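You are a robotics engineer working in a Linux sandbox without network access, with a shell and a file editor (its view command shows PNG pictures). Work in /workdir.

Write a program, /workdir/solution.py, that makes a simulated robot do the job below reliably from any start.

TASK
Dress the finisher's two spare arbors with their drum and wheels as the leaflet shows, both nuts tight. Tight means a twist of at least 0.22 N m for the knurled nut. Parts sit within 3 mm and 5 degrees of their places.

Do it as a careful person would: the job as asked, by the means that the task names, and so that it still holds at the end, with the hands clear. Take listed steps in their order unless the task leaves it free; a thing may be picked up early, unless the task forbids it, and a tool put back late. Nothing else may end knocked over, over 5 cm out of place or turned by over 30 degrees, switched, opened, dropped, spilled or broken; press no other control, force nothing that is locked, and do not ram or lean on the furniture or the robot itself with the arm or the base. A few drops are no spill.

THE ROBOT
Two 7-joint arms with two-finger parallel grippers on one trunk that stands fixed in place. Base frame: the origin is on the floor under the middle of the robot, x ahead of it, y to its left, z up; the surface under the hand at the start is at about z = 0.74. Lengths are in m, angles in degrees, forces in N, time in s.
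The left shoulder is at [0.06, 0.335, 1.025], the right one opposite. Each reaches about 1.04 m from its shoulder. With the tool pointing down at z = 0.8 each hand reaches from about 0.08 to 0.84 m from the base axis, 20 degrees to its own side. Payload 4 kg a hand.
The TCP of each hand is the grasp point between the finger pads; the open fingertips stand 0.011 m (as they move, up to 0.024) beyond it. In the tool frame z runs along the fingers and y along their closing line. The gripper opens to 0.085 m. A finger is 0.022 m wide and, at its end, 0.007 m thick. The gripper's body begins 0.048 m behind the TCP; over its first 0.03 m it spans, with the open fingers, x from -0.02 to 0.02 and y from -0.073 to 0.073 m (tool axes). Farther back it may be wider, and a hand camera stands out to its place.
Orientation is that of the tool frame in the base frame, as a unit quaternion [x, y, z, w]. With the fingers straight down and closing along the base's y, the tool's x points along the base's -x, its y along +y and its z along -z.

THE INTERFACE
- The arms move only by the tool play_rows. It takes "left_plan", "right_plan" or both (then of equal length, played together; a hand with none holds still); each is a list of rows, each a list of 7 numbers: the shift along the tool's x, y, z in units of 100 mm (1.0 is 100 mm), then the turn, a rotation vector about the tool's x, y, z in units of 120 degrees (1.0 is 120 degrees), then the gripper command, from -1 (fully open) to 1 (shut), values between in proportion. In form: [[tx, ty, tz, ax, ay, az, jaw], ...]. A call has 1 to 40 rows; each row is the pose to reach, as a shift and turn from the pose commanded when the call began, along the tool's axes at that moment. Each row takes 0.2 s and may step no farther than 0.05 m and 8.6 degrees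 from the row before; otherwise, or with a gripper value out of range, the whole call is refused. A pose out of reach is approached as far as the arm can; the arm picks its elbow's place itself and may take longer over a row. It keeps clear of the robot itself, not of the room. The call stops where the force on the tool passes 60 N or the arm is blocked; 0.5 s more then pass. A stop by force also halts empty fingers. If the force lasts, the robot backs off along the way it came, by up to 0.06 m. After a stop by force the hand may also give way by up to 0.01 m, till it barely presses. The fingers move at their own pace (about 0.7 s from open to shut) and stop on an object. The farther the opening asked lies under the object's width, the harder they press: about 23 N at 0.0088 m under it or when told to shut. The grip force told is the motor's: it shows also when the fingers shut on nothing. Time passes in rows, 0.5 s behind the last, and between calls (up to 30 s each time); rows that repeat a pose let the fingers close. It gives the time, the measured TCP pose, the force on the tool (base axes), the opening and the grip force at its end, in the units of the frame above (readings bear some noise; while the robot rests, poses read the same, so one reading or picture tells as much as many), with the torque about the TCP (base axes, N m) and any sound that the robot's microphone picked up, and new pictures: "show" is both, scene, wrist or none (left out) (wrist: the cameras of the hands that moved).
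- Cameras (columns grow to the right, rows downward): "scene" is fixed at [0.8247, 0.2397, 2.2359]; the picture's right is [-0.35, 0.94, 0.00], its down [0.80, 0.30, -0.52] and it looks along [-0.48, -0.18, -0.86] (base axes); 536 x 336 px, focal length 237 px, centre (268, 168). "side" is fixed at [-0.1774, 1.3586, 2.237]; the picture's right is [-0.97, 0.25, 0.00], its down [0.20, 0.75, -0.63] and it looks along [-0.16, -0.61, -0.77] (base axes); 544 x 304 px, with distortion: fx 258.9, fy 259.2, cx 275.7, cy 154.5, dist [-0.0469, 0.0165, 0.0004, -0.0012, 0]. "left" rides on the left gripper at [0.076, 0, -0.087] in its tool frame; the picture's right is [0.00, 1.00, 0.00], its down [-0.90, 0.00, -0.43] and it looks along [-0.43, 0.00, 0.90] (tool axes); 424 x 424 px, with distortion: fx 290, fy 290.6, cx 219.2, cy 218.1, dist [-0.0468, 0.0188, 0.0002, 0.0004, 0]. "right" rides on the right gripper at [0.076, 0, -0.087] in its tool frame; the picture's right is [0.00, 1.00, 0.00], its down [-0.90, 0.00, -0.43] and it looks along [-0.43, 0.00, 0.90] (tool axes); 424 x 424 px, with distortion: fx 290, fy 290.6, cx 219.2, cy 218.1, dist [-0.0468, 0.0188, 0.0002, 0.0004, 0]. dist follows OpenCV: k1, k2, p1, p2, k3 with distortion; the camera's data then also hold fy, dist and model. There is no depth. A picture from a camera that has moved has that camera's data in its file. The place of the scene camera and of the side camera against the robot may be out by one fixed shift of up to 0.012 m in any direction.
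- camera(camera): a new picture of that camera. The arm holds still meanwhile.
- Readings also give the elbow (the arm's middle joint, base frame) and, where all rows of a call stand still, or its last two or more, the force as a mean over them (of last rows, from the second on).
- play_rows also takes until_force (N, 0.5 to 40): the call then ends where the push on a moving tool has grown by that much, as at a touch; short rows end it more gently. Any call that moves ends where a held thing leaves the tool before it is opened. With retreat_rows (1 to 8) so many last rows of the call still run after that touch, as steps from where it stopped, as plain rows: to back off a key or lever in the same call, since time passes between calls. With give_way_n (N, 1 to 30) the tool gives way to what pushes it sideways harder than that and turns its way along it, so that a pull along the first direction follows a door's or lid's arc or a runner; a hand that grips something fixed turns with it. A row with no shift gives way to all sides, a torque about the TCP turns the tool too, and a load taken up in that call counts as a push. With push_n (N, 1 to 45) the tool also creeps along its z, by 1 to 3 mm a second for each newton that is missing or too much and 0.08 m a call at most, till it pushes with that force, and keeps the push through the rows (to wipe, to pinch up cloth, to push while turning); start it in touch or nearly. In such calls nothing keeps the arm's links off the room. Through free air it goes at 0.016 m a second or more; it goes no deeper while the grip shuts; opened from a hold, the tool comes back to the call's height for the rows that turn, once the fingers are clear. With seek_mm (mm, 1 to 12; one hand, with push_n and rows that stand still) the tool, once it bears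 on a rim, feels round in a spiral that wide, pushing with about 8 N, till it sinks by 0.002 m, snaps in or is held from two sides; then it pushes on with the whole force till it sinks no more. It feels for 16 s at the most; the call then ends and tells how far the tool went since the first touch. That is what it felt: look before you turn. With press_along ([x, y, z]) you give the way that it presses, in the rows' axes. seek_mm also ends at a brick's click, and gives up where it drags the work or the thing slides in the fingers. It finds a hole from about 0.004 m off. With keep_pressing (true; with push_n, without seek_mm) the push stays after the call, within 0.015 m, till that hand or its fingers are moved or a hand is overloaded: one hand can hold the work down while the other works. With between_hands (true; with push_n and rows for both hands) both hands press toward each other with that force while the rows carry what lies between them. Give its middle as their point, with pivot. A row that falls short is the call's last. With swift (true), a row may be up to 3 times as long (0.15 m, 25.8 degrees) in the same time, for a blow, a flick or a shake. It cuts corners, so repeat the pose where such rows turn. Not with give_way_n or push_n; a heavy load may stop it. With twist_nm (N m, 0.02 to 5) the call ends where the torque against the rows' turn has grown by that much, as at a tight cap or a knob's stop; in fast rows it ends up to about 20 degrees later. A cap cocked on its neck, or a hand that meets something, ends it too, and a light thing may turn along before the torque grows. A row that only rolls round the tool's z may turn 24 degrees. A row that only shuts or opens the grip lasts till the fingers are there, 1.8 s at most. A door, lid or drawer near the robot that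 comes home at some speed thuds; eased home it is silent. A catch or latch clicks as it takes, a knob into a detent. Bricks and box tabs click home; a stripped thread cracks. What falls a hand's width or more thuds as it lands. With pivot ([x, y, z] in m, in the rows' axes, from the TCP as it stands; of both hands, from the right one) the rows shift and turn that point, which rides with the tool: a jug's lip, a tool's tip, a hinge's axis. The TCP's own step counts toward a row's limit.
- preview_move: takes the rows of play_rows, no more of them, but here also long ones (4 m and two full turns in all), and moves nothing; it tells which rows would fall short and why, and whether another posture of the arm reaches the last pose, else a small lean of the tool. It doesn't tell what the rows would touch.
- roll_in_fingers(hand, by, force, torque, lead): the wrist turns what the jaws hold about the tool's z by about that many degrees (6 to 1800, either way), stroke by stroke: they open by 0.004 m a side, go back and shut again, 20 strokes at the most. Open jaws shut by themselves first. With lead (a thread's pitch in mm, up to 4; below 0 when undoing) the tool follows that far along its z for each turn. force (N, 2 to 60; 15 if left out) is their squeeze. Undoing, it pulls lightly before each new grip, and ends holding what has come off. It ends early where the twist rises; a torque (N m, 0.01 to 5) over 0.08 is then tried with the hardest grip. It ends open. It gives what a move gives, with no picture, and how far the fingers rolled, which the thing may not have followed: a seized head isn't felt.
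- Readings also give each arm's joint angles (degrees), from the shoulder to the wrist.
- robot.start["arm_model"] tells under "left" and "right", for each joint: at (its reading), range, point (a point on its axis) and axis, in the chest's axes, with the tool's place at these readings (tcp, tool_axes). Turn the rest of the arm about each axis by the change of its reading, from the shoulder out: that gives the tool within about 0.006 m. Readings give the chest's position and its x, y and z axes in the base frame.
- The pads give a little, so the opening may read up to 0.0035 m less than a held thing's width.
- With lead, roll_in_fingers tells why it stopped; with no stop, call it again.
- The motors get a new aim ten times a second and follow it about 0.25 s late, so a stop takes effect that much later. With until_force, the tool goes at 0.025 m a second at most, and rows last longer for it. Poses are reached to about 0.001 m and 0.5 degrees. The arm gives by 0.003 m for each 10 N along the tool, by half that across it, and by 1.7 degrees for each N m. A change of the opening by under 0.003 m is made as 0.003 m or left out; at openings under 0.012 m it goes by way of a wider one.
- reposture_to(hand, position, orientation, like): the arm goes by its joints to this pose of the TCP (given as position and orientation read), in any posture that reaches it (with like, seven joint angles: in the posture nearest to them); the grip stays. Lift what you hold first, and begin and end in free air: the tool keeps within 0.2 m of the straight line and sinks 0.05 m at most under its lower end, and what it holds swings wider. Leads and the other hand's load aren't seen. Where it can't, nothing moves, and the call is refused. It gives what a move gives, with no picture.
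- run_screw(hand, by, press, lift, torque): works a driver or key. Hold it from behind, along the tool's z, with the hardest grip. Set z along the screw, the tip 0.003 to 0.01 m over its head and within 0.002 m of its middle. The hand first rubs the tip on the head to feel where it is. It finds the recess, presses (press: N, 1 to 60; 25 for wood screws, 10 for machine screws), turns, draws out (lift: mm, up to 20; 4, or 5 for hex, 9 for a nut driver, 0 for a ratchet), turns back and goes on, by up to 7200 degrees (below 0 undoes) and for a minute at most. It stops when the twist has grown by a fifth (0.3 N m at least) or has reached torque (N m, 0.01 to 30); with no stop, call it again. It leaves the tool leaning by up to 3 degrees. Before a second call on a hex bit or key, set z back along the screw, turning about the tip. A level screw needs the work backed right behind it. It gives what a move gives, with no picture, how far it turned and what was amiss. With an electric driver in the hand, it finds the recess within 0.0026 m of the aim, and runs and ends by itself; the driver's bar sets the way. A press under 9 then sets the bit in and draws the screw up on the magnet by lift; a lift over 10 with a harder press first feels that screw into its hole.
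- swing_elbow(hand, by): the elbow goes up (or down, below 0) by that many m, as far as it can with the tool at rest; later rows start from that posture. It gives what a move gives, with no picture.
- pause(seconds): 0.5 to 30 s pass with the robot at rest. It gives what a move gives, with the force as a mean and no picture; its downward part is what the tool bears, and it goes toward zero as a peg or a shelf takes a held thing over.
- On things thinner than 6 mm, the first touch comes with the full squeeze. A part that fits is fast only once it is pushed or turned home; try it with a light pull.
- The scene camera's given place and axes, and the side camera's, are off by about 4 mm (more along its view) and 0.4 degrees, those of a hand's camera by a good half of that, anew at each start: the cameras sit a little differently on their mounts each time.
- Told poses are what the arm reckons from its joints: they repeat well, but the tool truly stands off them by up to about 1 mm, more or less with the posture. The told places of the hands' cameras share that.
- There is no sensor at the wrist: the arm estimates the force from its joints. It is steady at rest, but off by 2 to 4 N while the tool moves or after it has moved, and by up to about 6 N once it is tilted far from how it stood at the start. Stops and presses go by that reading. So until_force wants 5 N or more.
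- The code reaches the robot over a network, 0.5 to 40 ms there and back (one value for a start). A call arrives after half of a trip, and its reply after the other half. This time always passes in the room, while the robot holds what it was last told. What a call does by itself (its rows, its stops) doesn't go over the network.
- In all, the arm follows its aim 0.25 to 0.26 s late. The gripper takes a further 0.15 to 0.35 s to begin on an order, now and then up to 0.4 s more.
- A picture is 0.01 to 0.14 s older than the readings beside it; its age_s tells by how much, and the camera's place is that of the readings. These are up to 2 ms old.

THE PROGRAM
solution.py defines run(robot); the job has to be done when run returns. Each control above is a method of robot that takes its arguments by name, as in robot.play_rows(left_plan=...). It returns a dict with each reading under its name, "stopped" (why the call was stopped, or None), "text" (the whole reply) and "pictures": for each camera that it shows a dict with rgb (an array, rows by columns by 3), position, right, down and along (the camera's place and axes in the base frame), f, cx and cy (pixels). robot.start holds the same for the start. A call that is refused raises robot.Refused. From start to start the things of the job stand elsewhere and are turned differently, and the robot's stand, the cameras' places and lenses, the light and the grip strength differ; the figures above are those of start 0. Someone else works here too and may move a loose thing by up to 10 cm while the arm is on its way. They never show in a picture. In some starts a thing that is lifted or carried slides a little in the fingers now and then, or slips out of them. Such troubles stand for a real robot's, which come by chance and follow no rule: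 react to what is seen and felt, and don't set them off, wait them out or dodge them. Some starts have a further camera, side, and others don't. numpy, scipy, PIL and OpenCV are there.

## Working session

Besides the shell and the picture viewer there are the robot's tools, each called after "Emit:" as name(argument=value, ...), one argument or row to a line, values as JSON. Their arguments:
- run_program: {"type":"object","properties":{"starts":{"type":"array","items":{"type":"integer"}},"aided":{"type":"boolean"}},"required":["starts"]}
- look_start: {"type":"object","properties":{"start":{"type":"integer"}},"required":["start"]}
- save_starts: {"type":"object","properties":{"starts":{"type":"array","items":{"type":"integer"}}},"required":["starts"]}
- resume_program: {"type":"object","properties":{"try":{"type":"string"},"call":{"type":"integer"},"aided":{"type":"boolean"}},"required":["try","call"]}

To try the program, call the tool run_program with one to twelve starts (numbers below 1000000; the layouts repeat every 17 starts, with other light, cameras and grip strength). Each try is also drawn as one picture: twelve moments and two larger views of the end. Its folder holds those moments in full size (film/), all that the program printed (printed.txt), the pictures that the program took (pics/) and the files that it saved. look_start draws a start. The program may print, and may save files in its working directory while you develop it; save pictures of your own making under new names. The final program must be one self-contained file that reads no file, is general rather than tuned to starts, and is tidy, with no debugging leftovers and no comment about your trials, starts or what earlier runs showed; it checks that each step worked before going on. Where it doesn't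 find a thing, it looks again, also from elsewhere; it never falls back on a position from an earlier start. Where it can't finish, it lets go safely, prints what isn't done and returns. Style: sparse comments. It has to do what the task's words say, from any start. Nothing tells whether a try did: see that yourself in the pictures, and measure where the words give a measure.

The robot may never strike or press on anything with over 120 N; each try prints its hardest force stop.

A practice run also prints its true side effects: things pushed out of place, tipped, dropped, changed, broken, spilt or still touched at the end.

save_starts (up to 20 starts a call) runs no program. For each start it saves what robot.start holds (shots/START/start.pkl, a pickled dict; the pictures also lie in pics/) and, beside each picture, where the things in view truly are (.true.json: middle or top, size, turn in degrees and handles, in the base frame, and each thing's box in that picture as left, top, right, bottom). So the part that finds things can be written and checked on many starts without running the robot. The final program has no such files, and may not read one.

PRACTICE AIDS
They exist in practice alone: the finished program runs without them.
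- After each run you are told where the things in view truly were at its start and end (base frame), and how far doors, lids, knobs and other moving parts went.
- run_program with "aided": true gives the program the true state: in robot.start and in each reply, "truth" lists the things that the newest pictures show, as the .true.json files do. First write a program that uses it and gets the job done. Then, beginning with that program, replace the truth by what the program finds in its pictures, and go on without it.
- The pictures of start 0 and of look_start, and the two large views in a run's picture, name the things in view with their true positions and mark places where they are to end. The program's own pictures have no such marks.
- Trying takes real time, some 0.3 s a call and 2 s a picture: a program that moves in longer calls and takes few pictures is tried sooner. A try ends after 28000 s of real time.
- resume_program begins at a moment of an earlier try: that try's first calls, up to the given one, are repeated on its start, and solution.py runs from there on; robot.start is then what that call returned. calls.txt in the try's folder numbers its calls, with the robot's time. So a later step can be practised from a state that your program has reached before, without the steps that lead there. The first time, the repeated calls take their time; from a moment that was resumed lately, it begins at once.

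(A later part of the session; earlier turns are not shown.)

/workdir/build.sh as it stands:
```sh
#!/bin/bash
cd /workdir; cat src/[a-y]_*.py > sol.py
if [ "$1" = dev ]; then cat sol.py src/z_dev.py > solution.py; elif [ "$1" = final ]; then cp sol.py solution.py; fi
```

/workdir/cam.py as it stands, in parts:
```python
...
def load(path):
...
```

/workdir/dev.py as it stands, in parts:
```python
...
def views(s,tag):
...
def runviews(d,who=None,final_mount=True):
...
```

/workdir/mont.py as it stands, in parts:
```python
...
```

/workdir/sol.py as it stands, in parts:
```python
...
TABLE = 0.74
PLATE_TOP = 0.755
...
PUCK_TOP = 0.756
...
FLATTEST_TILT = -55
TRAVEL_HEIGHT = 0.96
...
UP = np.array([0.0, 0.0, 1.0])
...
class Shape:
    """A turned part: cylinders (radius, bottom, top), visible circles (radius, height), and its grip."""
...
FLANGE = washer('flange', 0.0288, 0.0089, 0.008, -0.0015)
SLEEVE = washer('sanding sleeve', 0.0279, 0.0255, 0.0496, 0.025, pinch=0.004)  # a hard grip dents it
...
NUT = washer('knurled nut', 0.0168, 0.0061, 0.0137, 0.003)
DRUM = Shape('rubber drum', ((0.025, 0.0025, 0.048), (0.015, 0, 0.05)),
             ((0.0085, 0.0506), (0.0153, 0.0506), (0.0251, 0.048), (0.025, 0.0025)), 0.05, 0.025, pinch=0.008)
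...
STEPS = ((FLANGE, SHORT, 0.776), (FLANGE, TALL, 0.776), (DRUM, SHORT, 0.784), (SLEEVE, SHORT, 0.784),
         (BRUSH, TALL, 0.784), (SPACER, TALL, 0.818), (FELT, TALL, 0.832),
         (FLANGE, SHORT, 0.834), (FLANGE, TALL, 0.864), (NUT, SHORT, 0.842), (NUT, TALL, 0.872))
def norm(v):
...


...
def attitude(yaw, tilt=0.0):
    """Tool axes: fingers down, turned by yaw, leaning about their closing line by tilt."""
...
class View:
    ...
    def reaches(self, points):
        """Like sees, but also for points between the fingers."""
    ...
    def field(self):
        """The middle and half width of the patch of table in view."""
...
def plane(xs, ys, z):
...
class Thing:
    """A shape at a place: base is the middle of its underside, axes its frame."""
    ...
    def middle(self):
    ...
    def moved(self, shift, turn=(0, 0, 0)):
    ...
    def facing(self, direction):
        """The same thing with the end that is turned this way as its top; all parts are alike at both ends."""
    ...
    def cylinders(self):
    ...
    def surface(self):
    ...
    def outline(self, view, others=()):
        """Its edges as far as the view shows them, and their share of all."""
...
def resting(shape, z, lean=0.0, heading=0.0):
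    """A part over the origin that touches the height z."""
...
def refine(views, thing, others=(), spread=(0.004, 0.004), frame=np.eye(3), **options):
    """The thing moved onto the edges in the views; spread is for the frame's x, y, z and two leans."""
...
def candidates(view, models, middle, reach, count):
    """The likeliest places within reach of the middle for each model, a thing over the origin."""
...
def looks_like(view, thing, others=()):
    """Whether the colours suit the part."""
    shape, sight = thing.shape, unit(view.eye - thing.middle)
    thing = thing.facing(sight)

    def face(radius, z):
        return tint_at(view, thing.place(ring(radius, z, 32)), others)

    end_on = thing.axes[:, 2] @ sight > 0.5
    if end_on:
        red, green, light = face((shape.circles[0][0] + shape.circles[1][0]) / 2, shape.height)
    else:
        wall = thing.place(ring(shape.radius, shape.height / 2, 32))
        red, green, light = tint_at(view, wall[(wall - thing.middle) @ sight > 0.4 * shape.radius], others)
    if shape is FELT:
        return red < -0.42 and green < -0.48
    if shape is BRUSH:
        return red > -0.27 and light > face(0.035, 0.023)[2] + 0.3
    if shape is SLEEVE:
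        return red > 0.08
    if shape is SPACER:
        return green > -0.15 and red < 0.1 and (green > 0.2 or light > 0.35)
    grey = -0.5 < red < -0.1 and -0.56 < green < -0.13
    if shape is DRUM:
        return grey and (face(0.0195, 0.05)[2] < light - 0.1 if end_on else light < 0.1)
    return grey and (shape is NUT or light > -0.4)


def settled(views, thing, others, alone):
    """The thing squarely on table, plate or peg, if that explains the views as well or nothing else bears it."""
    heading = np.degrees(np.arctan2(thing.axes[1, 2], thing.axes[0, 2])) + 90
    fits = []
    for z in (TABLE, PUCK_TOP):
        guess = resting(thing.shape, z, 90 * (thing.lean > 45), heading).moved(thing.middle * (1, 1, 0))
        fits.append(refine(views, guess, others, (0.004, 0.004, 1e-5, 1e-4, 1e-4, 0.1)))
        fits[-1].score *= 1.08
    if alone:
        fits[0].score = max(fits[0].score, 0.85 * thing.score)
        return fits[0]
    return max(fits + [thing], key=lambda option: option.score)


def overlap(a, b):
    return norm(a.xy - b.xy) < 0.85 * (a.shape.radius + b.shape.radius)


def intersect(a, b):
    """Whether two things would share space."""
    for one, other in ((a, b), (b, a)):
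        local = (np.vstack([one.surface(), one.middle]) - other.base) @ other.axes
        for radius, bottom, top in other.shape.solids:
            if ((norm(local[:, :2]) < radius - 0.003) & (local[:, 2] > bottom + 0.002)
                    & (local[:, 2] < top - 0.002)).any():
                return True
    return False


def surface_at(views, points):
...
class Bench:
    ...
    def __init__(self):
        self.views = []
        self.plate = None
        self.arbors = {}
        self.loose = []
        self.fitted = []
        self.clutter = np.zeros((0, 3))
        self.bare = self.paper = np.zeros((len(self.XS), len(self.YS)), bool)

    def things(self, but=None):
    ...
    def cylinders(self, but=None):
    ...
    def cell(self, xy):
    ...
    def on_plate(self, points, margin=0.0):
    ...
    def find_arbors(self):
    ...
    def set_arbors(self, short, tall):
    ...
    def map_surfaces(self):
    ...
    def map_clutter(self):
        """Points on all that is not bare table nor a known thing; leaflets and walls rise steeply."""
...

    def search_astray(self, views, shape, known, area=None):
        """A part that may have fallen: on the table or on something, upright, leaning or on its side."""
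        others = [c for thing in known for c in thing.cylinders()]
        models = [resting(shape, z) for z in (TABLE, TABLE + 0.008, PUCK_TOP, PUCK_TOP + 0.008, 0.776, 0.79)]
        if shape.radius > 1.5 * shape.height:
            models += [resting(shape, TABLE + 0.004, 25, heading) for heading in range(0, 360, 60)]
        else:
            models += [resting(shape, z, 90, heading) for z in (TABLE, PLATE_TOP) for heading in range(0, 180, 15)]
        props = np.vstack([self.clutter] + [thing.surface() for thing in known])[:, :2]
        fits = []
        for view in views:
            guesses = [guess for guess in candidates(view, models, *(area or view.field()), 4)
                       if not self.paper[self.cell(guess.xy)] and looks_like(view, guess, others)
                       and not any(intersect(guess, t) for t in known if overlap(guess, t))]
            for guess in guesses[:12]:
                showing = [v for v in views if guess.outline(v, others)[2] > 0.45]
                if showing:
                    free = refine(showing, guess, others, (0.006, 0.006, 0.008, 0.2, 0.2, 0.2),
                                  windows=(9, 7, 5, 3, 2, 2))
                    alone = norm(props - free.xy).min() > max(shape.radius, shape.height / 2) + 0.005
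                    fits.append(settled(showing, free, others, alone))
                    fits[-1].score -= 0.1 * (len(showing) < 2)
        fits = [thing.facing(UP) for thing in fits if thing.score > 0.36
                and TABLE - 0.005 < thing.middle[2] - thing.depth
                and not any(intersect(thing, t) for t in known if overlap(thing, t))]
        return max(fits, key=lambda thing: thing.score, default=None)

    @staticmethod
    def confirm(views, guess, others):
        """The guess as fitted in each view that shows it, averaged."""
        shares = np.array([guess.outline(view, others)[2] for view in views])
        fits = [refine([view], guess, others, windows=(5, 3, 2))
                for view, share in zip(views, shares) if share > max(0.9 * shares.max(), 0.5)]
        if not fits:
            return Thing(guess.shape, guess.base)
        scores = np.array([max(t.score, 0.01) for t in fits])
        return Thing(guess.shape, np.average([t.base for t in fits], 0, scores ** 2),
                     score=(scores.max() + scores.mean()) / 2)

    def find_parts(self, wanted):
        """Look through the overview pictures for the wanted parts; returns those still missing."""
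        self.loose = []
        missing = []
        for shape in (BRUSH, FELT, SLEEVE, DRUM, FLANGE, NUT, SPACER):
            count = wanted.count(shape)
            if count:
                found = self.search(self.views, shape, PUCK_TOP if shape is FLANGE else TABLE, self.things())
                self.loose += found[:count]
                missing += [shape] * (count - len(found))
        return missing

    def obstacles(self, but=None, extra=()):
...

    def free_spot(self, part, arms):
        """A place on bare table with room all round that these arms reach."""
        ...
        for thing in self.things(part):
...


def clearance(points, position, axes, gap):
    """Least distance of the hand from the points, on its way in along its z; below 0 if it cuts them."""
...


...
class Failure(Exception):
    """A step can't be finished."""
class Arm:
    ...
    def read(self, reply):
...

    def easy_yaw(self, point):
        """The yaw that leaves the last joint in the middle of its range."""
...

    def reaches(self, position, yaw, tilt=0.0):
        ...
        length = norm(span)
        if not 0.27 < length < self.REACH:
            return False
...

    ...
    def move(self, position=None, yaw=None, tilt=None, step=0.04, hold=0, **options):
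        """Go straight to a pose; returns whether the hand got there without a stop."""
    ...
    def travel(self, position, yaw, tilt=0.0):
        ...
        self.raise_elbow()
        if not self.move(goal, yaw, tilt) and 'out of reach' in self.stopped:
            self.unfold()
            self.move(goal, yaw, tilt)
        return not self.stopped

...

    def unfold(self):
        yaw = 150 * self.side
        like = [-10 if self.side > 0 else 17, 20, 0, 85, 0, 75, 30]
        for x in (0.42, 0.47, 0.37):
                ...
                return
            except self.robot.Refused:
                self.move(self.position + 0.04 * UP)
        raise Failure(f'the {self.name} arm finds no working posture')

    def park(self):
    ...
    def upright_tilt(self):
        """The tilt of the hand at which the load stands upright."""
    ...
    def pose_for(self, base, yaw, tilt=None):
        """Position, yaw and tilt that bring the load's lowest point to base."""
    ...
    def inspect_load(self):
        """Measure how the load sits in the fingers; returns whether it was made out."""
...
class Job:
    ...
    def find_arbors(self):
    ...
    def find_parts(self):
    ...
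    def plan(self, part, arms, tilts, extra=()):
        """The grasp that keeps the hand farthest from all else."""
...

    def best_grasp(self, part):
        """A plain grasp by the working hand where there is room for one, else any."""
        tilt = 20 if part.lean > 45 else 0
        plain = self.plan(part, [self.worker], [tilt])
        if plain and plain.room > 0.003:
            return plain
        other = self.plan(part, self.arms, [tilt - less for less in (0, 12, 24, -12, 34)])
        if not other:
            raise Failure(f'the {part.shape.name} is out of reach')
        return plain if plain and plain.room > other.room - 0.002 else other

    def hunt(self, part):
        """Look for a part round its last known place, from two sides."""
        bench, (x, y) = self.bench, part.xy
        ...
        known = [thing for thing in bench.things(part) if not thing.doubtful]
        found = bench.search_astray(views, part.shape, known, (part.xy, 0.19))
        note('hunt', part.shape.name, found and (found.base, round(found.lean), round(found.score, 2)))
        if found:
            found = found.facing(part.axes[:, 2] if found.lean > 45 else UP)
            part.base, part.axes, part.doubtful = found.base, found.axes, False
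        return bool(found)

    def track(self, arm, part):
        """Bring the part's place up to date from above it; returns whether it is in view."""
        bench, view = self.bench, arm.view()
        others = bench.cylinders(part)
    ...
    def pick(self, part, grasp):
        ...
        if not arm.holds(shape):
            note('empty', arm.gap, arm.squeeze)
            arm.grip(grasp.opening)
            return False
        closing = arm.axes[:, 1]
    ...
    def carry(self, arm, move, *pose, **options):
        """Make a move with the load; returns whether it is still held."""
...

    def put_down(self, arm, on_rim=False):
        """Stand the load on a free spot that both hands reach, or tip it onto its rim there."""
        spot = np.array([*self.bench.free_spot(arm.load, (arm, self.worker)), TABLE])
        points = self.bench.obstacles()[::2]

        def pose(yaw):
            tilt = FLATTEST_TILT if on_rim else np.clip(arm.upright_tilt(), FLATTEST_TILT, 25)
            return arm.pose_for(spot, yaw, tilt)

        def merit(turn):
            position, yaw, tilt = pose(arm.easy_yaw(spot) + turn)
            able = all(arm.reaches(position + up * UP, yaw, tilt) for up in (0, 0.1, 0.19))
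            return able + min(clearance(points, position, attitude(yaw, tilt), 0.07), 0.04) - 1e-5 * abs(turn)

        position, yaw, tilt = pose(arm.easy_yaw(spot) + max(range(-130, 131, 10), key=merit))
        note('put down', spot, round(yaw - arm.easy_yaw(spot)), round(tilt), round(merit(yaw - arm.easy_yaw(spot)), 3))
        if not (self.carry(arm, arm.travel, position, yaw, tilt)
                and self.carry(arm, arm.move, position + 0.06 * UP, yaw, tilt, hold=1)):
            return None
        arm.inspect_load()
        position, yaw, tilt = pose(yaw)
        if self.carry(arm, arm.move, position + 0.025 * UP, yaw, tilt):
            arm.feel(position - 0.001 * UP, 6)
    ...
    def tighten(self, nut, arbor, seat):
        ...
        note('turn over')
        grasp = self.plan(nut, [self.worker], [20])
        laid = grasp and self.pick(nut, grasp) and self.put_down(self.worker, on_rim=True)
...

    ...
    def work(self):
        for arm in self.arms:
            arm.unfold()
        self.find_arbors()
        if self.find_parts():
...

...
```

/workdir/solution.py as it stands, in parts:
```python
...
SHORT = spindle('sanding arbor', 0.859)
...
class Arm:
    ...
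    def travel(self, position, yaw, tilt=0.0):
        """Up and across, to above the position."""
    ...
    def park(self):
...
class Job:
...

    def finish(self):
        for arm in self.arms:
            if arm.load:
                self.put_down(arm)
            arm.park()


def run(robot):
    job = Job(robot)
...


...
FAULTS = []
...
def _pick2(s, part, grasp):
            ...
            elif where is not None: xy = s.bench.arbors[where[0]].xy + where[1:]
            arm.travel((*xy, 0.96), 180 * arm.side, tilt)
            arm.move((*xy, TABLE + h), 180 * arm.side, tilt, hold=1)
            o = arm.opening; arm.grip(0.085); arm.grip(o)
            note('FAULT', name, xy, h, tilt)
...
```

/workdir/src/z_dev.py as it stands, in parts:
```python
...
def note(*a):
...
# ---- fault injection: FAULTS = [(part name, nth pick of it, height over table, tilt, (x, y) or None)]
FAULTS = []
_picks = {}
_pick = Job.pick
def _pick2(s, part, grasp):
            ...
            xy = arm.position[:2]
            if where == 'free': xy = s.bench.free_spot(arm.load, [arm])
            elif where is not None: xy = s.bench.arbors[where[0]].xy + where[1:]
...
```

View /workdir/v/a.png

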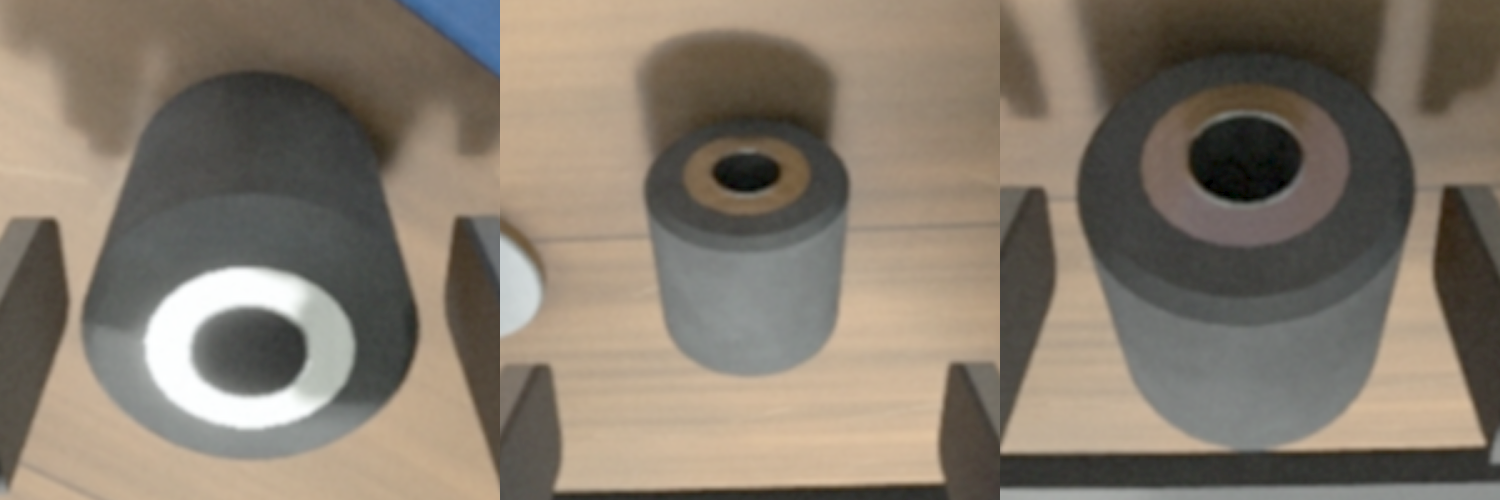

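```bash
cd /workdir; grep -h -A1 LOST runs/01[2-9]*/log.txt | grep -v "^--" | cut -c1-130 | paste - - | sed 's/  */ /g' | cut -c1-170
```

```text
 541 #303 LOST stopped in row 4 (left hand): the held thing left the tool; the commanded pose is now the measured one [0.6838 0.0	 541 #303 fetch flange [0.6838 0.0349 0.
 83 #47 LOST flange [0.6850 -0.0544 0.8837]	 88 #52 hunt flange [0.6856 -0.0553 0.7571] 8 0.9
 301 #194 LOST brass spacer [0.5096 0.0784 0.9600]	 305 #198 hunt brass spacer [0.5180 0.0818 0.7441] 8 0.93
 377 #248 LOST felt wheel [0.6927 -0.4130 0.9606]	 380 #252 hunt felt wheel [0.6924 -0.4132 0.7411] 1 0.93
 451 #296 LOST flange [0.3555 0.0101 0.9614]	 460 #301 hunt flange [0.3875 -0.0073 0.7419] 4 0.95
 598 #398 LOST knurled nut [0.4110 -0.0026 0.9595]	 603 #402 hunt knurled nut [0.3808 -0.0062 0.7468] 9 0.73
 622 #413 LOST knurled nut [0.3801 -0.0015 0.9080]	 628 #418 hunt knurled nut [0.3440 -0.0006 0.7470] 7 0.74
 171 #101 LOST flange [0.7212 0.0763 0.9421]	 182 #108 hunt flange [0.7052 0.0757 0.7506] 23 0.88 err -0.3 -0.1 0.3 tilt 22
 364 #215 LOST sanding sleeve [0.5474 -0.1916 0.8447]	 374 #222 hunt sanding sleeve [0.5443 -0.1872 0.7400] 0 0.82 err -0.7 -0.2 -0.2 tilt 0
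 556 #350 LOST knurled nut [0.4180 -0.0317 0.9608]	 561 #355 hunt knurled nut [0.4174 -0.0334 0.7400] 0 0.77 err 0.4 -1.4 -0.1 tilt 0
 326 #198 LOST brass spacer [0.7677 0.1919 0.8278]	 333 #205 hunt brass spacer [0.7593 0.1589 0.7400] 0 0.95
 785 #445 LOST knurled nut [0.6810 0.2071 0.8568]	 791 #451 hunt knurled nut [0.6817 0.2055 0.7486] 2 0.73 err -1.1 0.5 8.5 tilt 0
 766 #439 LOST knurled nut [0.4208 -0.0318 0.8280]	 777 #446 hunt knurled nut [0.4210 -0.0318 0.7400] 0 0.75 err -0.0 0.2 -0.1 tilt 0
 164 #96 LOST flange [0.7389 -0.1432 0.8344]	 171 #103 hunt flange [0.7448 -0.1412 0.7560] 0 0.98 err 0.8 -0.2 0.0 tilt 0
 192 #116 LOST flange [0.4592 -0.2338 0.9604]	 198 #121 hunt flange [0.4556 -0.2063 0.7400] 0 1 err 0.6 -0.3 0.0 tilt 180
 217 #132 LOST flange [0.4555 -0.2066 0.9544]	 223 #138 hunt flange [0.4543 -0.2061 0.7400] 0 0.99 err 0.3 -0.1 0.0 tilt 180
 308 #195 LOST flange [0.5706 -0.1814 0.9594]	 312 #200 hunt flange [0.5227 -0.2055 0.7400] 0 1 err -0.3 -0.5 0.0 tilt 0
 222 #133 LOST sanding sleeve [0.5433 0.0386 0.9600]	 231 #139 hunt sanding sleeve [0.5663 0.0787 0.7400] 0 0.78 err 0.3 0.7 -0.2 tilt 0
 755 #422 LOST knurled nut [0.6810 0.2192 0.9052]	 761 #428 hunt knurled nut [0.6769 0.2147 0.7490] 2 0.75 err -2.1 -1.1 8.8 tilt 0
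```

```bash
cd /workdir && cat > t12.py <<'EOF'
from dev import *
import sys
V={
'old':DRUM,
'A':Shape('rubber drum', ((0.025, 0.003, 0.047), (0.0222, 0, 0.05)), ((0.0085, 0.05), (0.0153, 0.05), (0.025, 0.047), (0.025, 0.003),(0.0222,0.05),(0.0222,0)), 0.05, 0.025),
'B':Shape('rubber drum', ((0.025, 0.002, 0.048), (0.023, 0, 0.05)), ((0.0085, 0.05), (0.0153, 0.05), (0.025, 0.048), (0.025, 0.002),(0.023,0.05),(0.023,0)), 0.05, 0.025),
'C':Shape('rubber drum', ((0.025, 0.001, 0.049), (0.0243, 0, 0.05)), ((0.0085, 0.05), (0.0153, 0.05), (0.0245, 0.049), (0.0245, 0.001)), 0.05, 0.025),
'D':Shape('rubber drum', ((0.025, 0.003, 0.047), (0.0243, 0.0, 0.05)), ((0.0085, 0.05), (0.0153, 0.05), (0.0243, 0.0495), (0.0243, 0.0005)), 0.05, 0.025),
}
ly=[]
for run,n0 in (('028_start41',187),('028_start38',180),('028_start40',357)):
    vs=[v for v in runviews(run,('hunt','track')) if n0-4<=v.r['n']<=n0+5]
    ly.append(([v for v in vs if v.r['who']=='hunt'],[v for v in vs if v.r['who']=='track'][-1]))
up=[]
for run in ('019_start42','019_start44','019_start46','019_start48'):
    for v in runviews(run,('overview','track','pick','inspect_load')):
        T=[x for x in v.truth if x['name']=='rubber drum']
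        if T and v.r['n']<200 and (v.r['who']=='overview' or norm(np.array(T[0]['centre'][:2])-v.r['position'][:2])<0.008 and (v.load is None or v.load.shape is DRUM)):
            t=Thing(DRUM,np.array(T[0]['centre'])-(0,0,0.025))
            if t.outline(v)[2]>0.6: up.append((v,t.base))
for k,S in V.items():
    print(k,end=' lying ')
    for h,t in ly:
        T=[x for x in t.truth if x['name']=='rubber drum'][0]
        for vv in (h,[t]):
            print('/'.join('%.2f'%max(refine(vv,resting(S,TABLE,90,hd+d).moved((*T['centre'][:2],0)),(),(0.004,0.004,1e-5,1e-4,1e-4,0.1)).score for d in (-10,0,10)) for hd in (90,0)),end=' ')
    for who in ('overview','track','pick','inspect_load'):
        r=[(refine([v],Thing(S,b)),b) for v,b in up if v.r['who']==who]
        print('|',who[:4],'%.2f %.2f e%.1f'%(np.mean([f.score for f,b in r]),np.min([f.score for f,b in r]),1000*np.mean([norm(f.base-b) for f,b in r])),end=' ')
    print()
EOF
python t12.py
```

```text
old lying 0.52/0.47 0.51/0.21 0.51/0.47 0.47/0.21 0.48/0.48 0.47/0.20 | over 0.80 0.76 e1.3 | trac 0.84 0.80 e0.7 | pick 0.81 0.78 e0.7 | insp 0.51 0.43 e0.7 
A lying 0.46/0.41 0.52/0.21 0.44/0.40 0.44/0.20 0.42/0.44 0.46/0.20 | over 0.73 0.68 e1.5 | trac 0.73 0.70 e0.6 | pick 0.61 0.54 e0.9 | insp 0.49 0.45 e1.0 
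B lying 0.53/0.40 0.57/0.23 0.53/0.40 0.56/0.23 0.51/0.43 0.55/0.21 | over 0.74 0.70 e1.5 | trac 0.77 0.74 e0.6 | pick 0.70 0.64 e0.9 | insp 0.46 0.42 e0.9 
C lying 0.67/0.44 0.62/0.20 0.66/0.43 0.62/0.19 0.63/0.47 0.56/0.18 | over 0.79 0.75 e1.4 | trac 0.79 0.74 e0.6 | pick 0.77 0.71 e0.9 | insp 0.49 0.41 e1.0 
D lying 0.60/0.41 0.59/0.21 0.61/0.41 0.57/0.21 0.58/0.45 0.53/0.20 | over 0.79 0.75 e1.3 | trac 0.75 0.71 e0.6 | pick 0.70 0.68 e0.8 | insp 0.48 0.40 e0.9 
```

```bash
cd /workdir && grep -E "put down|#46[0-9]" runs/028_start40/log.txt | cut -c1-260 | tail -8; python - <<'EOF'
import pickle
from sol import *
R=pickle.load(open('runs/028_start40/rec.pkl','rb'))
for n,name,o in R['trace']:
    if 350<=n<=354 or 454<=n<=463:
        ax=Rotation.from_quat(o['right_orientation']).as_matrix(); p=np.array(o['right_position'])
        print(n,name,p,'yaw %.0f tilt %.0f'%(np.degrees(np.arctan2(-ax[0,1],ax[1,1])),np.degrees(np.arctan2(-ax[2,0],-ax[2,2]))),'len %.3f'%norm(p-0.31*ax[:,2]-(0.06,-0.335,1.025)),o['right_joint angles'],o['right_finger_gap'])
import json
s=pickle.load(open('shots/0/start.pkl','rb'))
print([j['range'] for j in s['arm_model']['right']['joints']] if 'joints' in s['arm_model']['right'] else s['arm_model']['right'].keys())
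EOF
```

```text
  433 #278 put down [0.3500 0.0050 0.7400] 50 -12 1.04
  757 #459 put down [0.3850 -0.1150 0.7400] 0 -55 0.04
  764 #461 ! play None {'right hand out of reach, approached as f': 'row 11 (row 11: joint 4 at its end (1 is at the shoulder); short by 0.003 m and 5.0 degree'}
  764 #462 REFUSED reposture_to it found no way there; nothing moved
  766 #464 REFUSED reposture_to it found no way there; nothing moved
  767 #466 REFUSED reposture_to it found no way there; nothing moved
  768 #467 put down [0.3850 -0.1150 0.7400] 0 -55 0.04
  772 #469 ! play None {'right hand out of reach, approached as f': 'row 3 (row 3: joint 4 at its end (1 is at the shoulder); short by 0.028 m and 3.0 degrees)'}
350 play_rows [ 0.3856 -0.1148  0.8297] yaw 180 tilt -50 len 0.240 [23.1, 75.6, -74.1, 145.0, 105.4, 117.9, -166.2] 0.042
351 play_rows [ 0.3856 -0.1148  0.8296] yaw 180 tilt -50 len 0.240 [23.1, 75.6, -74.1, 145.0, 105.4, 117.9, -166.2] 0.042
352 play_rows [ 0.3856 -0.1149  0.8297] yaw 180 tilt -50 len 0.240 [23.1, 75.6, -74.1, 145.0, 105.4, 117.9, -166.2] 0.0639
353 play_rows [ 0.3856 -0.1148  0.8297] yaw 180 tilt -50 len 0.240 [23.1, 75.6, -74.1, 145.0, 105.4, 117.9, -166.2] 0.0639
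354 play_rows [ 0.3412 -0.1751  0.97  ] yaw -180 tilt -25 len 0.315 [-11.7, 59.7, -122.0, 131.1, 67.2, 106.0, -125.2] 0.0852
454 play_rows [ 0.3861 -0.09    0.7781] yaw 178 tilt 20 len 0.496 [-135.2, -49.2, -149.2, 96.3, -34.0, 64.1, 0.0] 0.066
456 play_rows [ 0.3862 -0.0905  0.7783] yaw 178 tilt 20 len 0.496 [-135.3, -49.2, -149.1, 96.3, -34.0, 64.2, 0.0] 0.0464
457 play_rows [ 0.3862 -0.0905  0.7783] yaw 178 tilt 20 len 0.496 [-135.3, -49.2, -149.1, 96.3, -34.0, 64.1, 0.0] 0.0464
458 play_rows [ 0.4072 -0.0923  0.835 ] yaw 178 tilt 20 len 0.521 [-136.2, -45.1, -147.7, 90.7, -29.9, 72.5, -3.3] 0.0464
459 play_rows [ 0.4058 -0.0909  0.96  ] yaw 178 tilt 20 len 0.559 [-134.7, -35.6, -145.0, 81.8, -24.4, 88.8, -9.6] 0.0464
460 swing_elbow [ 0.4062 -0.0912  0.9597] yaw 178 tilt 20 len 0.559 [-150.1, -32.2, -171.2, 82.5, -12.8, 84.2, -20.8] 0.0464
461 play_rows [ 0.3806 -0.1163  0.9608] yaw -152 tilt -44 len 0.238 [-61.9, -16.6, -83.2, 144.9, 62.9, -18.6, -67.7] 0.0464
463 play_rows [ 0.381  -0.1163  1.0005] yaw -151 tilt -44 len 0.264 [-29.6, -13.1, -55.5, 140.2, 103.0, -10.4, -108.5] 0.0464
dict_keys(['at', 'range', 'point', 'axis', 'slides', 'tcp', 'tool_axes'])
```

```bash
cd /workdir && cat > ed.py <<'EOF'
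A,B,C,D,E,Z=['/workdir/src/'+n+'.py' for n in 'a_head b_vision c_bench d_arm e_job z_dev'.split()]
def sub(f, a, b):
    s=open(f).read(); assert s.count(a)==1, (f,a,s.count(a))
    open(f,'w').write(s.replace(a,b))
def between(f, a, z, b):
    s=open(f).read(); assert s.count(a)==1, (f,a,s.count(a))
    i=s.index(a); j=s.index(z,i+len(a))
    open(f,'w').write(s[:i]+b+s[j:])
EOF
python - <<'EOF'
from ed import *
between(A,"DRUM = Shape(","BRUSH = ","""DRUM = Shape('rubber drum', ((0.025, 0.001, 0.049), (0.0243, 0, 0.05)),
             ((0.0085, 0.05), (0.0153, 0.05), (0.0245, 0.049), (0.0245, 0.001)), 0.05, 0.025, pinch=0.008)
""")
between(C,"def settled(","def overlap(","")
sub(C,"""    end_on = thing.axes[:, 2] @ sight > 0.5
""","""    end_on = thing.lean < 45 and thing.axes[:, 2] @ sight > 0.5
""")
between(C,"    def search_astray(","    @staticmethod\n    def confirm",'''    def search_astray(self, views, shape, known, area=None):
        """A part that may have fallen: on the table or on something, upright, leaning or on its side."""
        others = [c for thing in known for c in thing.cylinders()]
        tops = {round(c[4], 3) for thing in self.fitted for c in thing.cylinders() if c[2] > 0.026}
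        models = [resting(shape, z) for z in {TABLE, 0.748, PUCK_TOP, 0.764, 0.776, 0.79} | tops]
        if shape.radius > 1.5 * shape.height:
            models += [resting(shape, z, 25, heading) for z in (TABLE, PLATE_TOP) for heading in range(0, 360, 45)]
        else:
            models += [resting(shape, z, 90, heading) for z in (TABLE, PLATE_TOP) for heading in range(0, 180, 15)]

        def possible(thing):
            return not any(intersect(thing, t) for t in known if overlap(thing, t))

        fits = []
        for view in views:
            guesses = [guess for guess in candidates(view, models, *(area or view.field()), 4)
                       if not self.paper[self.cell(guess.xy)] and looks_like(view, guess, others) and possible(guess)]
            for guess in guesses[:12]:
                showing = [v for v in views if guess.outline(v, others)[2] > 0.45]
                if showing:
                    free = refine(showing, guess, others, (0.006, 0.006, 0.008, 0.2, 0.2, 0.2),
                                  windows=(9, 7, 5, 3, 2, 2))
                    best = self.settled(showing, free, known)
                    best.score -= 0.1 * (len(showing) < 2) + 0.2 * any(norm(best.xy - t.xy) < 0.008 for t in known)
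                    fits.append(best)
        fits = [thing.facing(UP) for thing in fits
                if thing.score > 0.36 and thing.middle[2] - thing.depth > TABLE - 0.005 and possible(thing)]
        return max(fits, key=lambda thing: thing.score, default=None)

    def settled(self, views, thing, known):
        """The thing squarely on table, plate or peg, if that explains the views as well or nothing else bears it."""
        others = [c for t in known for c in t.cylinders()]
        heading = np.degrees(np.arctan2(thing.axes[1, 2], thing.axes[0, 2])) + 90
        raised = self.on_plate(thing.xy) or any(norm(thing.xy - peg) < 0.014 for peg in self.pegs)
        guess = resting(thing.shape, PUCK_TOP if raised else TABLE, 90 * (thing.lean > 45), heading)
        square = refine(views, guess.moved(thing.middle * (1, 1, 0)), others, (0.004, 0.004, 1e-5, 1e-4, 1e-4, 0.1))
        props = np.vstack([self.clutter] + [t.surface() for t in known])[:, :2]
        if norm(props - thing.xy).min() > max(thing.shape.radius, thing.shape.height / 2) + 0.005:
            square.score = max(square.score, 0.8 * thing.score)
        elif 1.08 * square.score < thing.score:
            return thing
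        square.score *= 1.08
        return square

''')
sub(C,"""        self.fitted = []
""","""        self.fitted = []
        self.pegs = []
""")
sub(C,"""                missing += [shape] * (count - len(found))
""","""                missing += [shape] * (count - len(found))
        self.pegs = [thing.xy for thing in self.loose if thing.shape is FLANGE]
""")
between(C,"    def free_spot(","def clearance(",'''    def free_spots(self, shape, arms):
        """Places on bare table with room for this shape that these arms reach, best first."""
        grid = plane(self.XS, self.YS, TABLE)
        free = ndimage.binary_closing(self.bare, iterations=3)
        for thing in self.things():
            free &= norm(grid[..., :2] - thing.xy) > thing.shape.radius
        room = ndimage.distance_transform_edt(free) * self.CELL - shape.radius
        far = np.max([norm(grid[..., :2] - arm.shoulder[:2]) for arm in arms], 0) > 0.66
        merit = np.minimum(room, 0.07) - 0.1 * norm(grid[..., :2] - (0.42, -0.03)) - far - (grid[..., 0] < 0.35)
        while True:
            spot = grid[np.unravel_index(merit.argmax(), merit.shape)]
            yield spot
            merit[(norm(grid - spot) < 0.035) | (room < 0.012)] = -np.inf
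            if merit.max() < -0.5:
                return


''')
sub(D,"if not 0.27 < length < self.REACH:","if not 0.29 < length < self.REACH:")
sub(D,"""        if not self.move(goal, yaw, tilt) and 'out of reach' in self.stopped:
            self.unfold()
            self.move(goal, yaw, tilt)
        return not self.stopped""","""        if abs(self.tilt - tilt) > 30 and not (self.move(tilt=0) and self.move(goal, yaw, 0)) and self.blocked():
            return False
        if not self.move(goal, yaw, tilt) and not self.blocked() and self.unfold():
            self.move(goal, yaw, tilt)
        return not self.stopped""")
sub(D,"""    def easy_yaw(self, point):""","""    def blocked(self):
        return self.stopped and 'out of reach' not in self.stopped

    def easy_yaw(self, point):""")
sub(D,"""                return
            except self.robot.Refused:
                self.move(self.position + 0.04 * UP)
        raise Failure(f'the {self.name} arm finds no working posture')""","""                return True
            except self.robot.Refused:
                self.move(self.position + 0.04 * UP)
        return False""")
sub(D,"""    def unfold(self):
""","""    def unfold(self):
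        \"\"\"Go by the joints to the usual working posture; returns whether there was a way.\"\"\"
""")
sub(E,"""            arm.unfold()
        self.find_arbors()""","""            if not arm.unfold():
                raise Failure(f'the {arm.name} arm finds no working posture')
        self.find_arbors()""")
sub(E,"""        found = bench.search_astray(views, part.shape, known, (part.xy, 0.19))
""","""        found = bench.search_astray(views, part.shape, known, (part.xy, 0.19))
        if found and (found.lean > 1 or found.base[2] > TABLE + 0.001 or found.score < 0.7):
            note('coarse', found.base, round(found.lean), round(found.score, 2))
            for turn in (-125, 125):
                yaw = arm.easy_yaw(found.xy) + turn * arm.side
                x, y = found.xy + 0.05 * attitude(yaw)[:2, 0]
                arm.move((max(x, 0.3), np.clip(y, -0.4, 0.45), TRAVEL_HEIGHT), yaw, 0, hold=2)
                views.append(arm.view())
            found = bench.search_astray(views, part.shape, known, (found.xy, 0.02))
""")
sub(E,'''"""Look for a part round its last known place, from two sides."""''','''"""Look for a part round its last known place; unless it plainly stands on the table, also at a slant."""''')
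between(E,"    def best_grasp(","    def hunt(",'''    def best_grasp(self, part):
        """A plain grasp by the working hand where there is room for one, else any."""
        lying = part.lean > 45
        plain = None if lying else self.plan(part, [self.worker], [0])
        if plain and plain.room > 0.003:
            return plain
        other = self.plan(part, self.arms, (25, 12, 0, -12) if lying else (0, -12, -24, 12, -34))
        if not other:
            raise Failure(f'the {part.shape.name} is out of reach')
        return plain if plain and plain.room > other.room - 0.002 else other

''')
between(E,"    def put_down(","        arm.inspect_load()\n        position, yaw",'''    def put_down(self, arm, on_rim=False):
        """Stand the load on a free spot that both hands reach, or tip it onto its rim there."""
        def pose(spot, yaw):
            tilt = FLATTEST_TILT if on_rim else np.clip(arm.upright_tilt(), FLATTEST_TILT, 25)
            return arm.pose_for(spot, yaw, tilt)

        points, options = self.bench.obstacles()[::2], []
        for spot in self.bench.free_spots(arm.load.shape, (arm, self.worker)):
            for turn in range(-130, 131, 10):
                position, yaw, tilt = pose(spot, arm.easy_yaw(spot) + turn)
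                able = all(arm.reaches(position + up * UP, yaw, tilt) for up in (0, 0.1, 0.19))
                room = clearance(points, position, attitude(yaw, tilt), 0.07) if able else -1
                options.append((min(room, 0.04) - 1e-5 * abs(turn), spot, yaw))
            merit, spot, yaw = max(options, key=lambda option: option[0])
            if merit > 0.012:
                break
        position, yaw, tilt = pose(spot, yaw)
        note('put down', spot, round(yaw - arm.easy_yaw(spot)), round(tilt), round(1 + merit, 3))
        if not (self.carry(arm, arm.travel, position, yaw, tilt)
                and self.carry(arm, arm.move, position + 0.06 * UP, yaw, tilt, hold=1)):
            return None
''')
sub(E,"position, yaw, tilt = pose(yaw)\n","position, yaw, tilt = pose(spot, yaw)\n")
sub(E,"grasp = self.plan(nut, [self.worker], [20])","grasp = self.plan(nut, [self.worker], (30, 22))")
sub(E,"""            note('empty', arm.gap, arm.squeeze)
""","""            note('empty', arm.gap, arm.squeeze)
            self.failed.append(grasp)
""")
sub(Z,"xy = s.bench.free_spot(arm.load, [arm])","xy = max(list(s.bench.free_spots(arm.load.shape, [arm]))[:where_n], key=lambda p: norm(p[:2] - arm.shoulder[:2]))[:2]")
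sub(Z,"FAULTS = []\n","FAULTS = []; where_n = 8\n")
EOF
./build.sh && cat >> dev.py <<'EOF'
class _Fake:
    def __init__(s): s.start=pickle.load(open('/workdir/shots/0/start.pkl','rb'))
def rebuild(run):
    """Job with the bench as after the first survey of that run."""
    job=Job(_Fake()); vs=runviews(run,('overview',))[:6]; b=job.bench
    b.views=vs; b.set_arbors(*vs[0].arbors); b.map_surfaces(); b.find_parts([s[0] for s in STEPS]); b.map_clutter()
    return job
EOF
cat > t13.py <<'EOF'
from dev import *
import sys
sol.note=lambda *a: print(*a,end=' | ')
class Stop(Exception): pass
def boom(*a,**k): raise Stop
for s in range(41,51):
    job=rebuild('019_start%d'%s); job.carry=boom
    job.bench.fitted=[Thing(sh,(*job.bench.arbors[a].xy,z)) for sh,a,z in STEPS[:9]]
    print(s,end=' ')
    for arm in job.arms:
        for shape in (NUT,SLEEVE):
            arm.load=Thing(shape,(0,0,0.015)).moved((0,0,-shape.height/2),(0,np.radians(-115),0))
            t=time.time()
            try: job.put_down(arm,on_rim=True)
            except Stop: pass
    print('%.1fs'%(time.time()-t))
EOF
python t13.py | sed 's/put down//g'
```

```text
41  [ 0.375 -0.1    0.74 ] 100 -55 1.039 |  [ 0.355 -0.125  0.74 ] 90 -55 1.039 |  [0.49  0.165 0.74 ] -90 -55 1.018 |  [0.355 0.205 0.74 ] -60 -55 1.039 | 0.5s
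42  [ 0.455 -0.025  0.74 ] -100 -55 1.014 |  [ 0.365 -0.115  0.74 ] 90 -55 1.039 |  [0.405 0.075 0.74 ] -100 -55 1.039 |  [0.4   0.095 0.74 ] -90 -55 1.039 | 0.2s
43  [ 0.415 -0.065  0.74 ] 100 -55 1.016 |  [ 0.375 -0.095  0.74 ] 100 -55 1.039 |  [0.525 0.105 0.74 ] -60 -55 1.026 |  [0.35 0.17 0.74] -70 -55 1.039 | 0.2s
44  [ 0.365 -0.125  0.74 ] 90 -55 1.039 |  [ 0.355 -0.13   0.74 ] 90 -55 1.039 |  [0.425 0.19  0.74 ] -90 -55 1.037 |  [0.42  0.205 0.74 ] -70 -55 1.039 | 0.2s
45  [ 0.42 -0.07  0.74] 100 -55 1.039 |  [ 0.415 -0.08   0.74 ] 90 -55 1.039 |  [0.405 0.1   0.74 ] -90 -55 1.039 |  [0.39 0.09 0.74] -90 -55 1.039 | 0.2s
46  [ 0.37  -0.135  0.74 ] 80 -55 1.039 |  [ 0.36  -0.125  0.74 ] 90 -55 1.039 |  [0.37  0.245 0.74 ] -80 -55 1.039 |  [0.355 0.255 0.74 ] -60 -55 1.039 | 0.3s
47  [ 0.455 -0.045  0.74 ] 90 -55 1.023 |  [ 0.42 -0.06  0.74] 100 -55 1.039 |  [0.48 0.16 0.74] -90 -55 1.033 |  [0.475 0.175 0.74 ] -80 -55 1.039 | 0.3s
48  [ 0.375 -0.115  0.74 ] 90 -55 1.039 |  [ 0.36 -0.11  0.74] 90 -55 1.039 |  [0.47 0.05 0.74] -80 -55 1.039 |  [0.425 0.045 0.74 ] -100 -55 1.039 | 0.1s
49  [ 0.42  -0.065  0.74 ] 100 -55 1.033 |  [ 0.415 -0.065  0.74 ] 100 -55 1.039 |  [0.45 0.06 0.74] -90 -55 1.039 |  [0.445 0.065 0.74 ] -80 -55 1.039 | 0.2s
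50  [ 0.42  -0.065  0.74 ] 100 -55 1.039 |  [ 0.455 -0.02   0.74 ] 100 -55 1.039 |  [0.465 0.15  0.74 ] -90 -55 1.021 |  [0.465 0.165 0.74 ] -90 -55 1.037 | 0.3s
```

```bash
cd /workdir && python - <<'EOF'
from ed import *
between(Z,"            arm.travel((*xy, 0.96), 180","            o = arm.opening","""            yaw = arm.easy_yaw(xy) + min(range(-130, 131, 10), key=lambda t: abs(t) + 1000 * sum(
                not arm.reaches(np.array([*xy, z]), arm.easy_yaw(xy) + t, tilt) for z in (TABLE + h, 0.96)))
            arm.travel((*xy, 0.96), yaw, tilt)
            arm.move((*xy, TABLE + h), yaw, tilt, hold=1)
""")
between(E,"    def finish(self):","def run(",'''    def finish(self):
        for arm in self.arms:
            if arm.load:
                self.put_down(arm)
            arm.park()


''')
EOF
cat > faults1.py <<'EOF'
FAULTS += [('rubber drum', 1, 0.08, -52, 'free'), ('sanding sleeve', 1, 0.08, -52, 'free'), ('brass spacer', 1, 0.09, -58, 'free'),
           ('knurled nut', 1, 0.12, -58, 'free'), ('flange', 1, 0.2, 0, (SHORT, 0.04, 0.0)), ('felt wheel', 1, 0.12, -30, 'free')]
EOF
./build.sh dev && cat faults1.py >> solution.py
```

```text
(no output)
```

Emit:
run_program(
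  starts=[41,38,40],
  aided=true,
)

```text
start 41: the program ran to its end; ended at 670 s after 352 calls; force stops 0; side effects: arbor flange3 on the floor; arbor drum is still touched; arbor drum was dropped, not set down; arbor flange0 was dropped, not set down; arbor flange3 was dropped, not set down; picture: runs/029_start41/film.png
truly, at the start (base frame, m): steel flange middle [0.703, 0.085, 0.76], turned -100.0 degrees; rubber drum middle [0.474, -0.153, 0.765], turned 2.0 degrees; sanding sleeve middle [0.407, 0.091, 0.765], turned 160.0 degrees; steel flange middle [0.687, -0.004, 0.76], turned -100.0 degrees; steel flange middle [0.671, -0.092, 0.76], turned -100.0 degrees; brush wheel middle [0.504, -0.389, 0.757], turned -131.0 degrees; brass spacer middle [0.673, 0.159, 0.747], turned -79.0 degrees; felt wheel middle [0.731, -0.379, 0.756], turned 10.0 degrees; steel flange middle [0.655, -0.181, 0.76], turned -100.0 degrees; knurled nut middle [0.812, 0.188, 0.747], turned -67.0 degrees; knurled nut middle [0.572, 0.094, 0.747], turned 116.0 degrees; heel block middle [0.56, 0.32, 0.763], turned -90.0 degrees; brass keeper middle [0.7, 0.31, 0.759], turned -90.0 degrees
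truly, at the end (base frame, m): steel flange middle [0.555, -0.166, 0.78], turned -109.0 degrees; rubber drum middle [0.18, 0.215, 0.755], turned -158.0 degrees; sanding sleeve middle [0.407, 0.091, 0.765], turned 160.0 degrees; steel flange middle [0.35, -0.146, 0.744], turned -77.0 degrees; steel flange middle [0.555, -0.034, 0.78], turned -170.0 degrees; brush wheel middle [0.504, -0.389, 0.757], turned -131.0 degrees; brass spacer middle [0.673, 0.159, 0.747], turned -79.0 degrees; felt wheel middle [0.731, -0.379, 0.756], turned 10.0 degrees; knurled nut middle [0.812, 0.188, 0.747], turned -67.0 degrees; knurled nut middle [0.572, 0.094, 0.747], turned 116.0 degrees; heel block middle [0.56, 0.32, 0.763], turned -90.0 degrees
Stopped: no rubber drum in sight
Not done: rubber drum on the sanding arbor
Not done: sanding sleeve on the sanding arbor
Not done: brush wheel on the polishing arbor
Not done: brass spacer on the polishing arbor
Not done: felt wheel on the polishing arbor
Not done: flange on the sanding arbor
Not done: flange on the polishing arbor
Not done: knurled nut on the sanding arbor
Not done: knurled nut on the polishing arbor
t 670 calls 352 cpu 116

start 38: the program ran to its end; ended at 1865 s after 895 calls; force stops 0; side effects: none; picture: runs/029_start38/film.png
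truly, at the start (base frame, m): steel flange middle [0.663, 0.099, 0.76], turned -76.0 degrees; rubber drum middle [0.463, 0.309, 0.765], turned -149.0 degrees; sanding sleeve middle [0.58, 0.206, 0.765], turned 86.0 degrees; steel flange middle [0.685, 0.012, 0.76], turned -76.0 degrees; steel flange middle [0.707, -0.076, 0.76], turned -76.0 degrees; brush wheel middle [0.503, -0.242, 0.757], turned 88.0 degrees; brass spacer middle [0.653, 0.278, 0.747], turned -176.0 degrees; felt wheel middle [0.677, -0.348, 0.756], turned -101.0 degrees; steel flange middle [0.729, -0.163, 0.76], turned -76.0 degrees; knurled nut middle [0.459, 0.044, 0.747], turned -156.0 degrees; knurled nut middle [0.74, 0.242, 0.747], turned 127.0 degrees; heel block middle [0.56, 0.37, 0.763], turned -90.0 degrees; brass keeper middle [0.7, 0.36, 0.759], turned -90.0 degrees; thumb nut middle [0.665, 0.41, 0.753], turned -90.0 degrees; toe link middle [0.7, 0.46, 0.759], turned -90.0 degrees; thumb nut middle [0.73, 0.41, 0.753], turned -90.0 degrees
truly, at the end (base frame, m): steel flange middle [0.555, -0.115, 0.868], turned -101.0 degrees; rubber drum middle [0.555, 0.017, 0.809], turned -15.0 degrees; sanding sleeve middle [0.555, 0.016, 0.809], turned -129.0 degrees; steel flange middle [0.555, -0.116, 0.78], turned -143.0 degrees; steel flange middle [0.555, 0.017, 0.78], turned -87.0 degrees; brush wheel middle [0.555, -0.116, 0.801], turned 68.0 degrees; felt wheel middle [0.555, -0.116, 0.848], turned -133.0 degrees; steel flange middle [0.555, 0.016, 0.838], turned -90.0 degrees; knurled nut middle [0.555, -0.116, 0.88], turned -68.0 degrees; heel block middle [0.56, 0.37, 0.763], turned -90.0 degrees
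Both arbors are dressed and both nuts are tight.
t 1865 calls 895 cpu 96

start 40: the program ran to its end; ended at 424 s after 289 calls; force stops 3, the hardest at 82 N; side effects: none; picture: runs/029_start40/film.png
truly, at the start (base frame, m): steel flange middle [0.711, 0.008, 0.76], turned -90.0 degrees; rubber drum middle [0.465, -0.034, 0.765], turned 133.0 degrees; sanding sleeve middle [0.567, 0.078, 0.765], turned 18.0 degrees; steel flange middle [0.711, -0.082, 0.76], turned -90.0 degrees; steel flange middle [0.711, -0.172, 0.76], turned -90.0 degrees; brush wheel middle [0.526, -0.274, 0.757], turned 30.0 degrees; brass spacer middle [0.702, 0.076, 0.747], turned -131.0 degrees; felt wheel middle [0.673, -0.372, 0.756], turned 82.0 degrees; steel flange middle [0.71, -0.262, 0.76], turned -90.0 degrees; knurled nut middle [0.64, -0.028, 0.747], turned 93.0 degrees; knurled nut middle [0.517, 0.173, 0.747], turned -42.0 degrees; heel block middle [0.56, 0.32, 0.763], turned -90.0 degrees; flange board middle [0.711, -0.127, 0.748], turned -90.0 degrees
truly, at the end (base frame, m): steel flange middle [0.35, 0.005, 0.744], turned -52.0 degrees; rubber drum middle [0.441, 0.081, 0.765], turned 78.0 degrees; sanding sleeve middle [0.567, 0.078, 0.765], turned 18.0 degrees; steel flange middle [0.556, -0.166, 0.78], turned -108.0 degrees; steel flange middle [0.555, -0.034, 0.78], turned -174.0 degrees; brush wheel middle [0.526, -0.274, 0.757], turned 30.0 degrees; brass spacer middle [0.702, 0.076, 0.747], turned -131.0 degrees; felt wheel middle [0.673, -0.372, 0.756], turned 82.0 degrees; steel flange middle [0.71, -0.262, 0.76], turned -90.0 degrees; knurled nut middle [0.64, -0.028, 0.747], turned 93.0 degrees; knurled nut middle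 [0.517, 0.173, 0.747], turned -42.0 degrees
Stopped: row 1 steps farther than a row can; nothing moved
 * hold, **options)
    ~~~~~~~~~^^^^^^^^^^^^^^^^^^^^^^^^^^^^^^^^^^^^
  File "solution.py", line 750, in play
    self.read(self.robot.play_rows(**{self.name + '_plan': plan}, **options))
              ~~~~~~~~~~~~~~~~~~~~^^^^^^^^^^^^^^^^^^^^^^^^^^^^^^^^^^^^^^^^^^
  File "solution.py", line 1414, in call
    try: o = f(**kw)
             ~^^^^^^
           ~~~~~~~~~~~~^^
Refused: row 1 steps farther than a row can; nothing moved

t 424 calls 289 cpu 49
```

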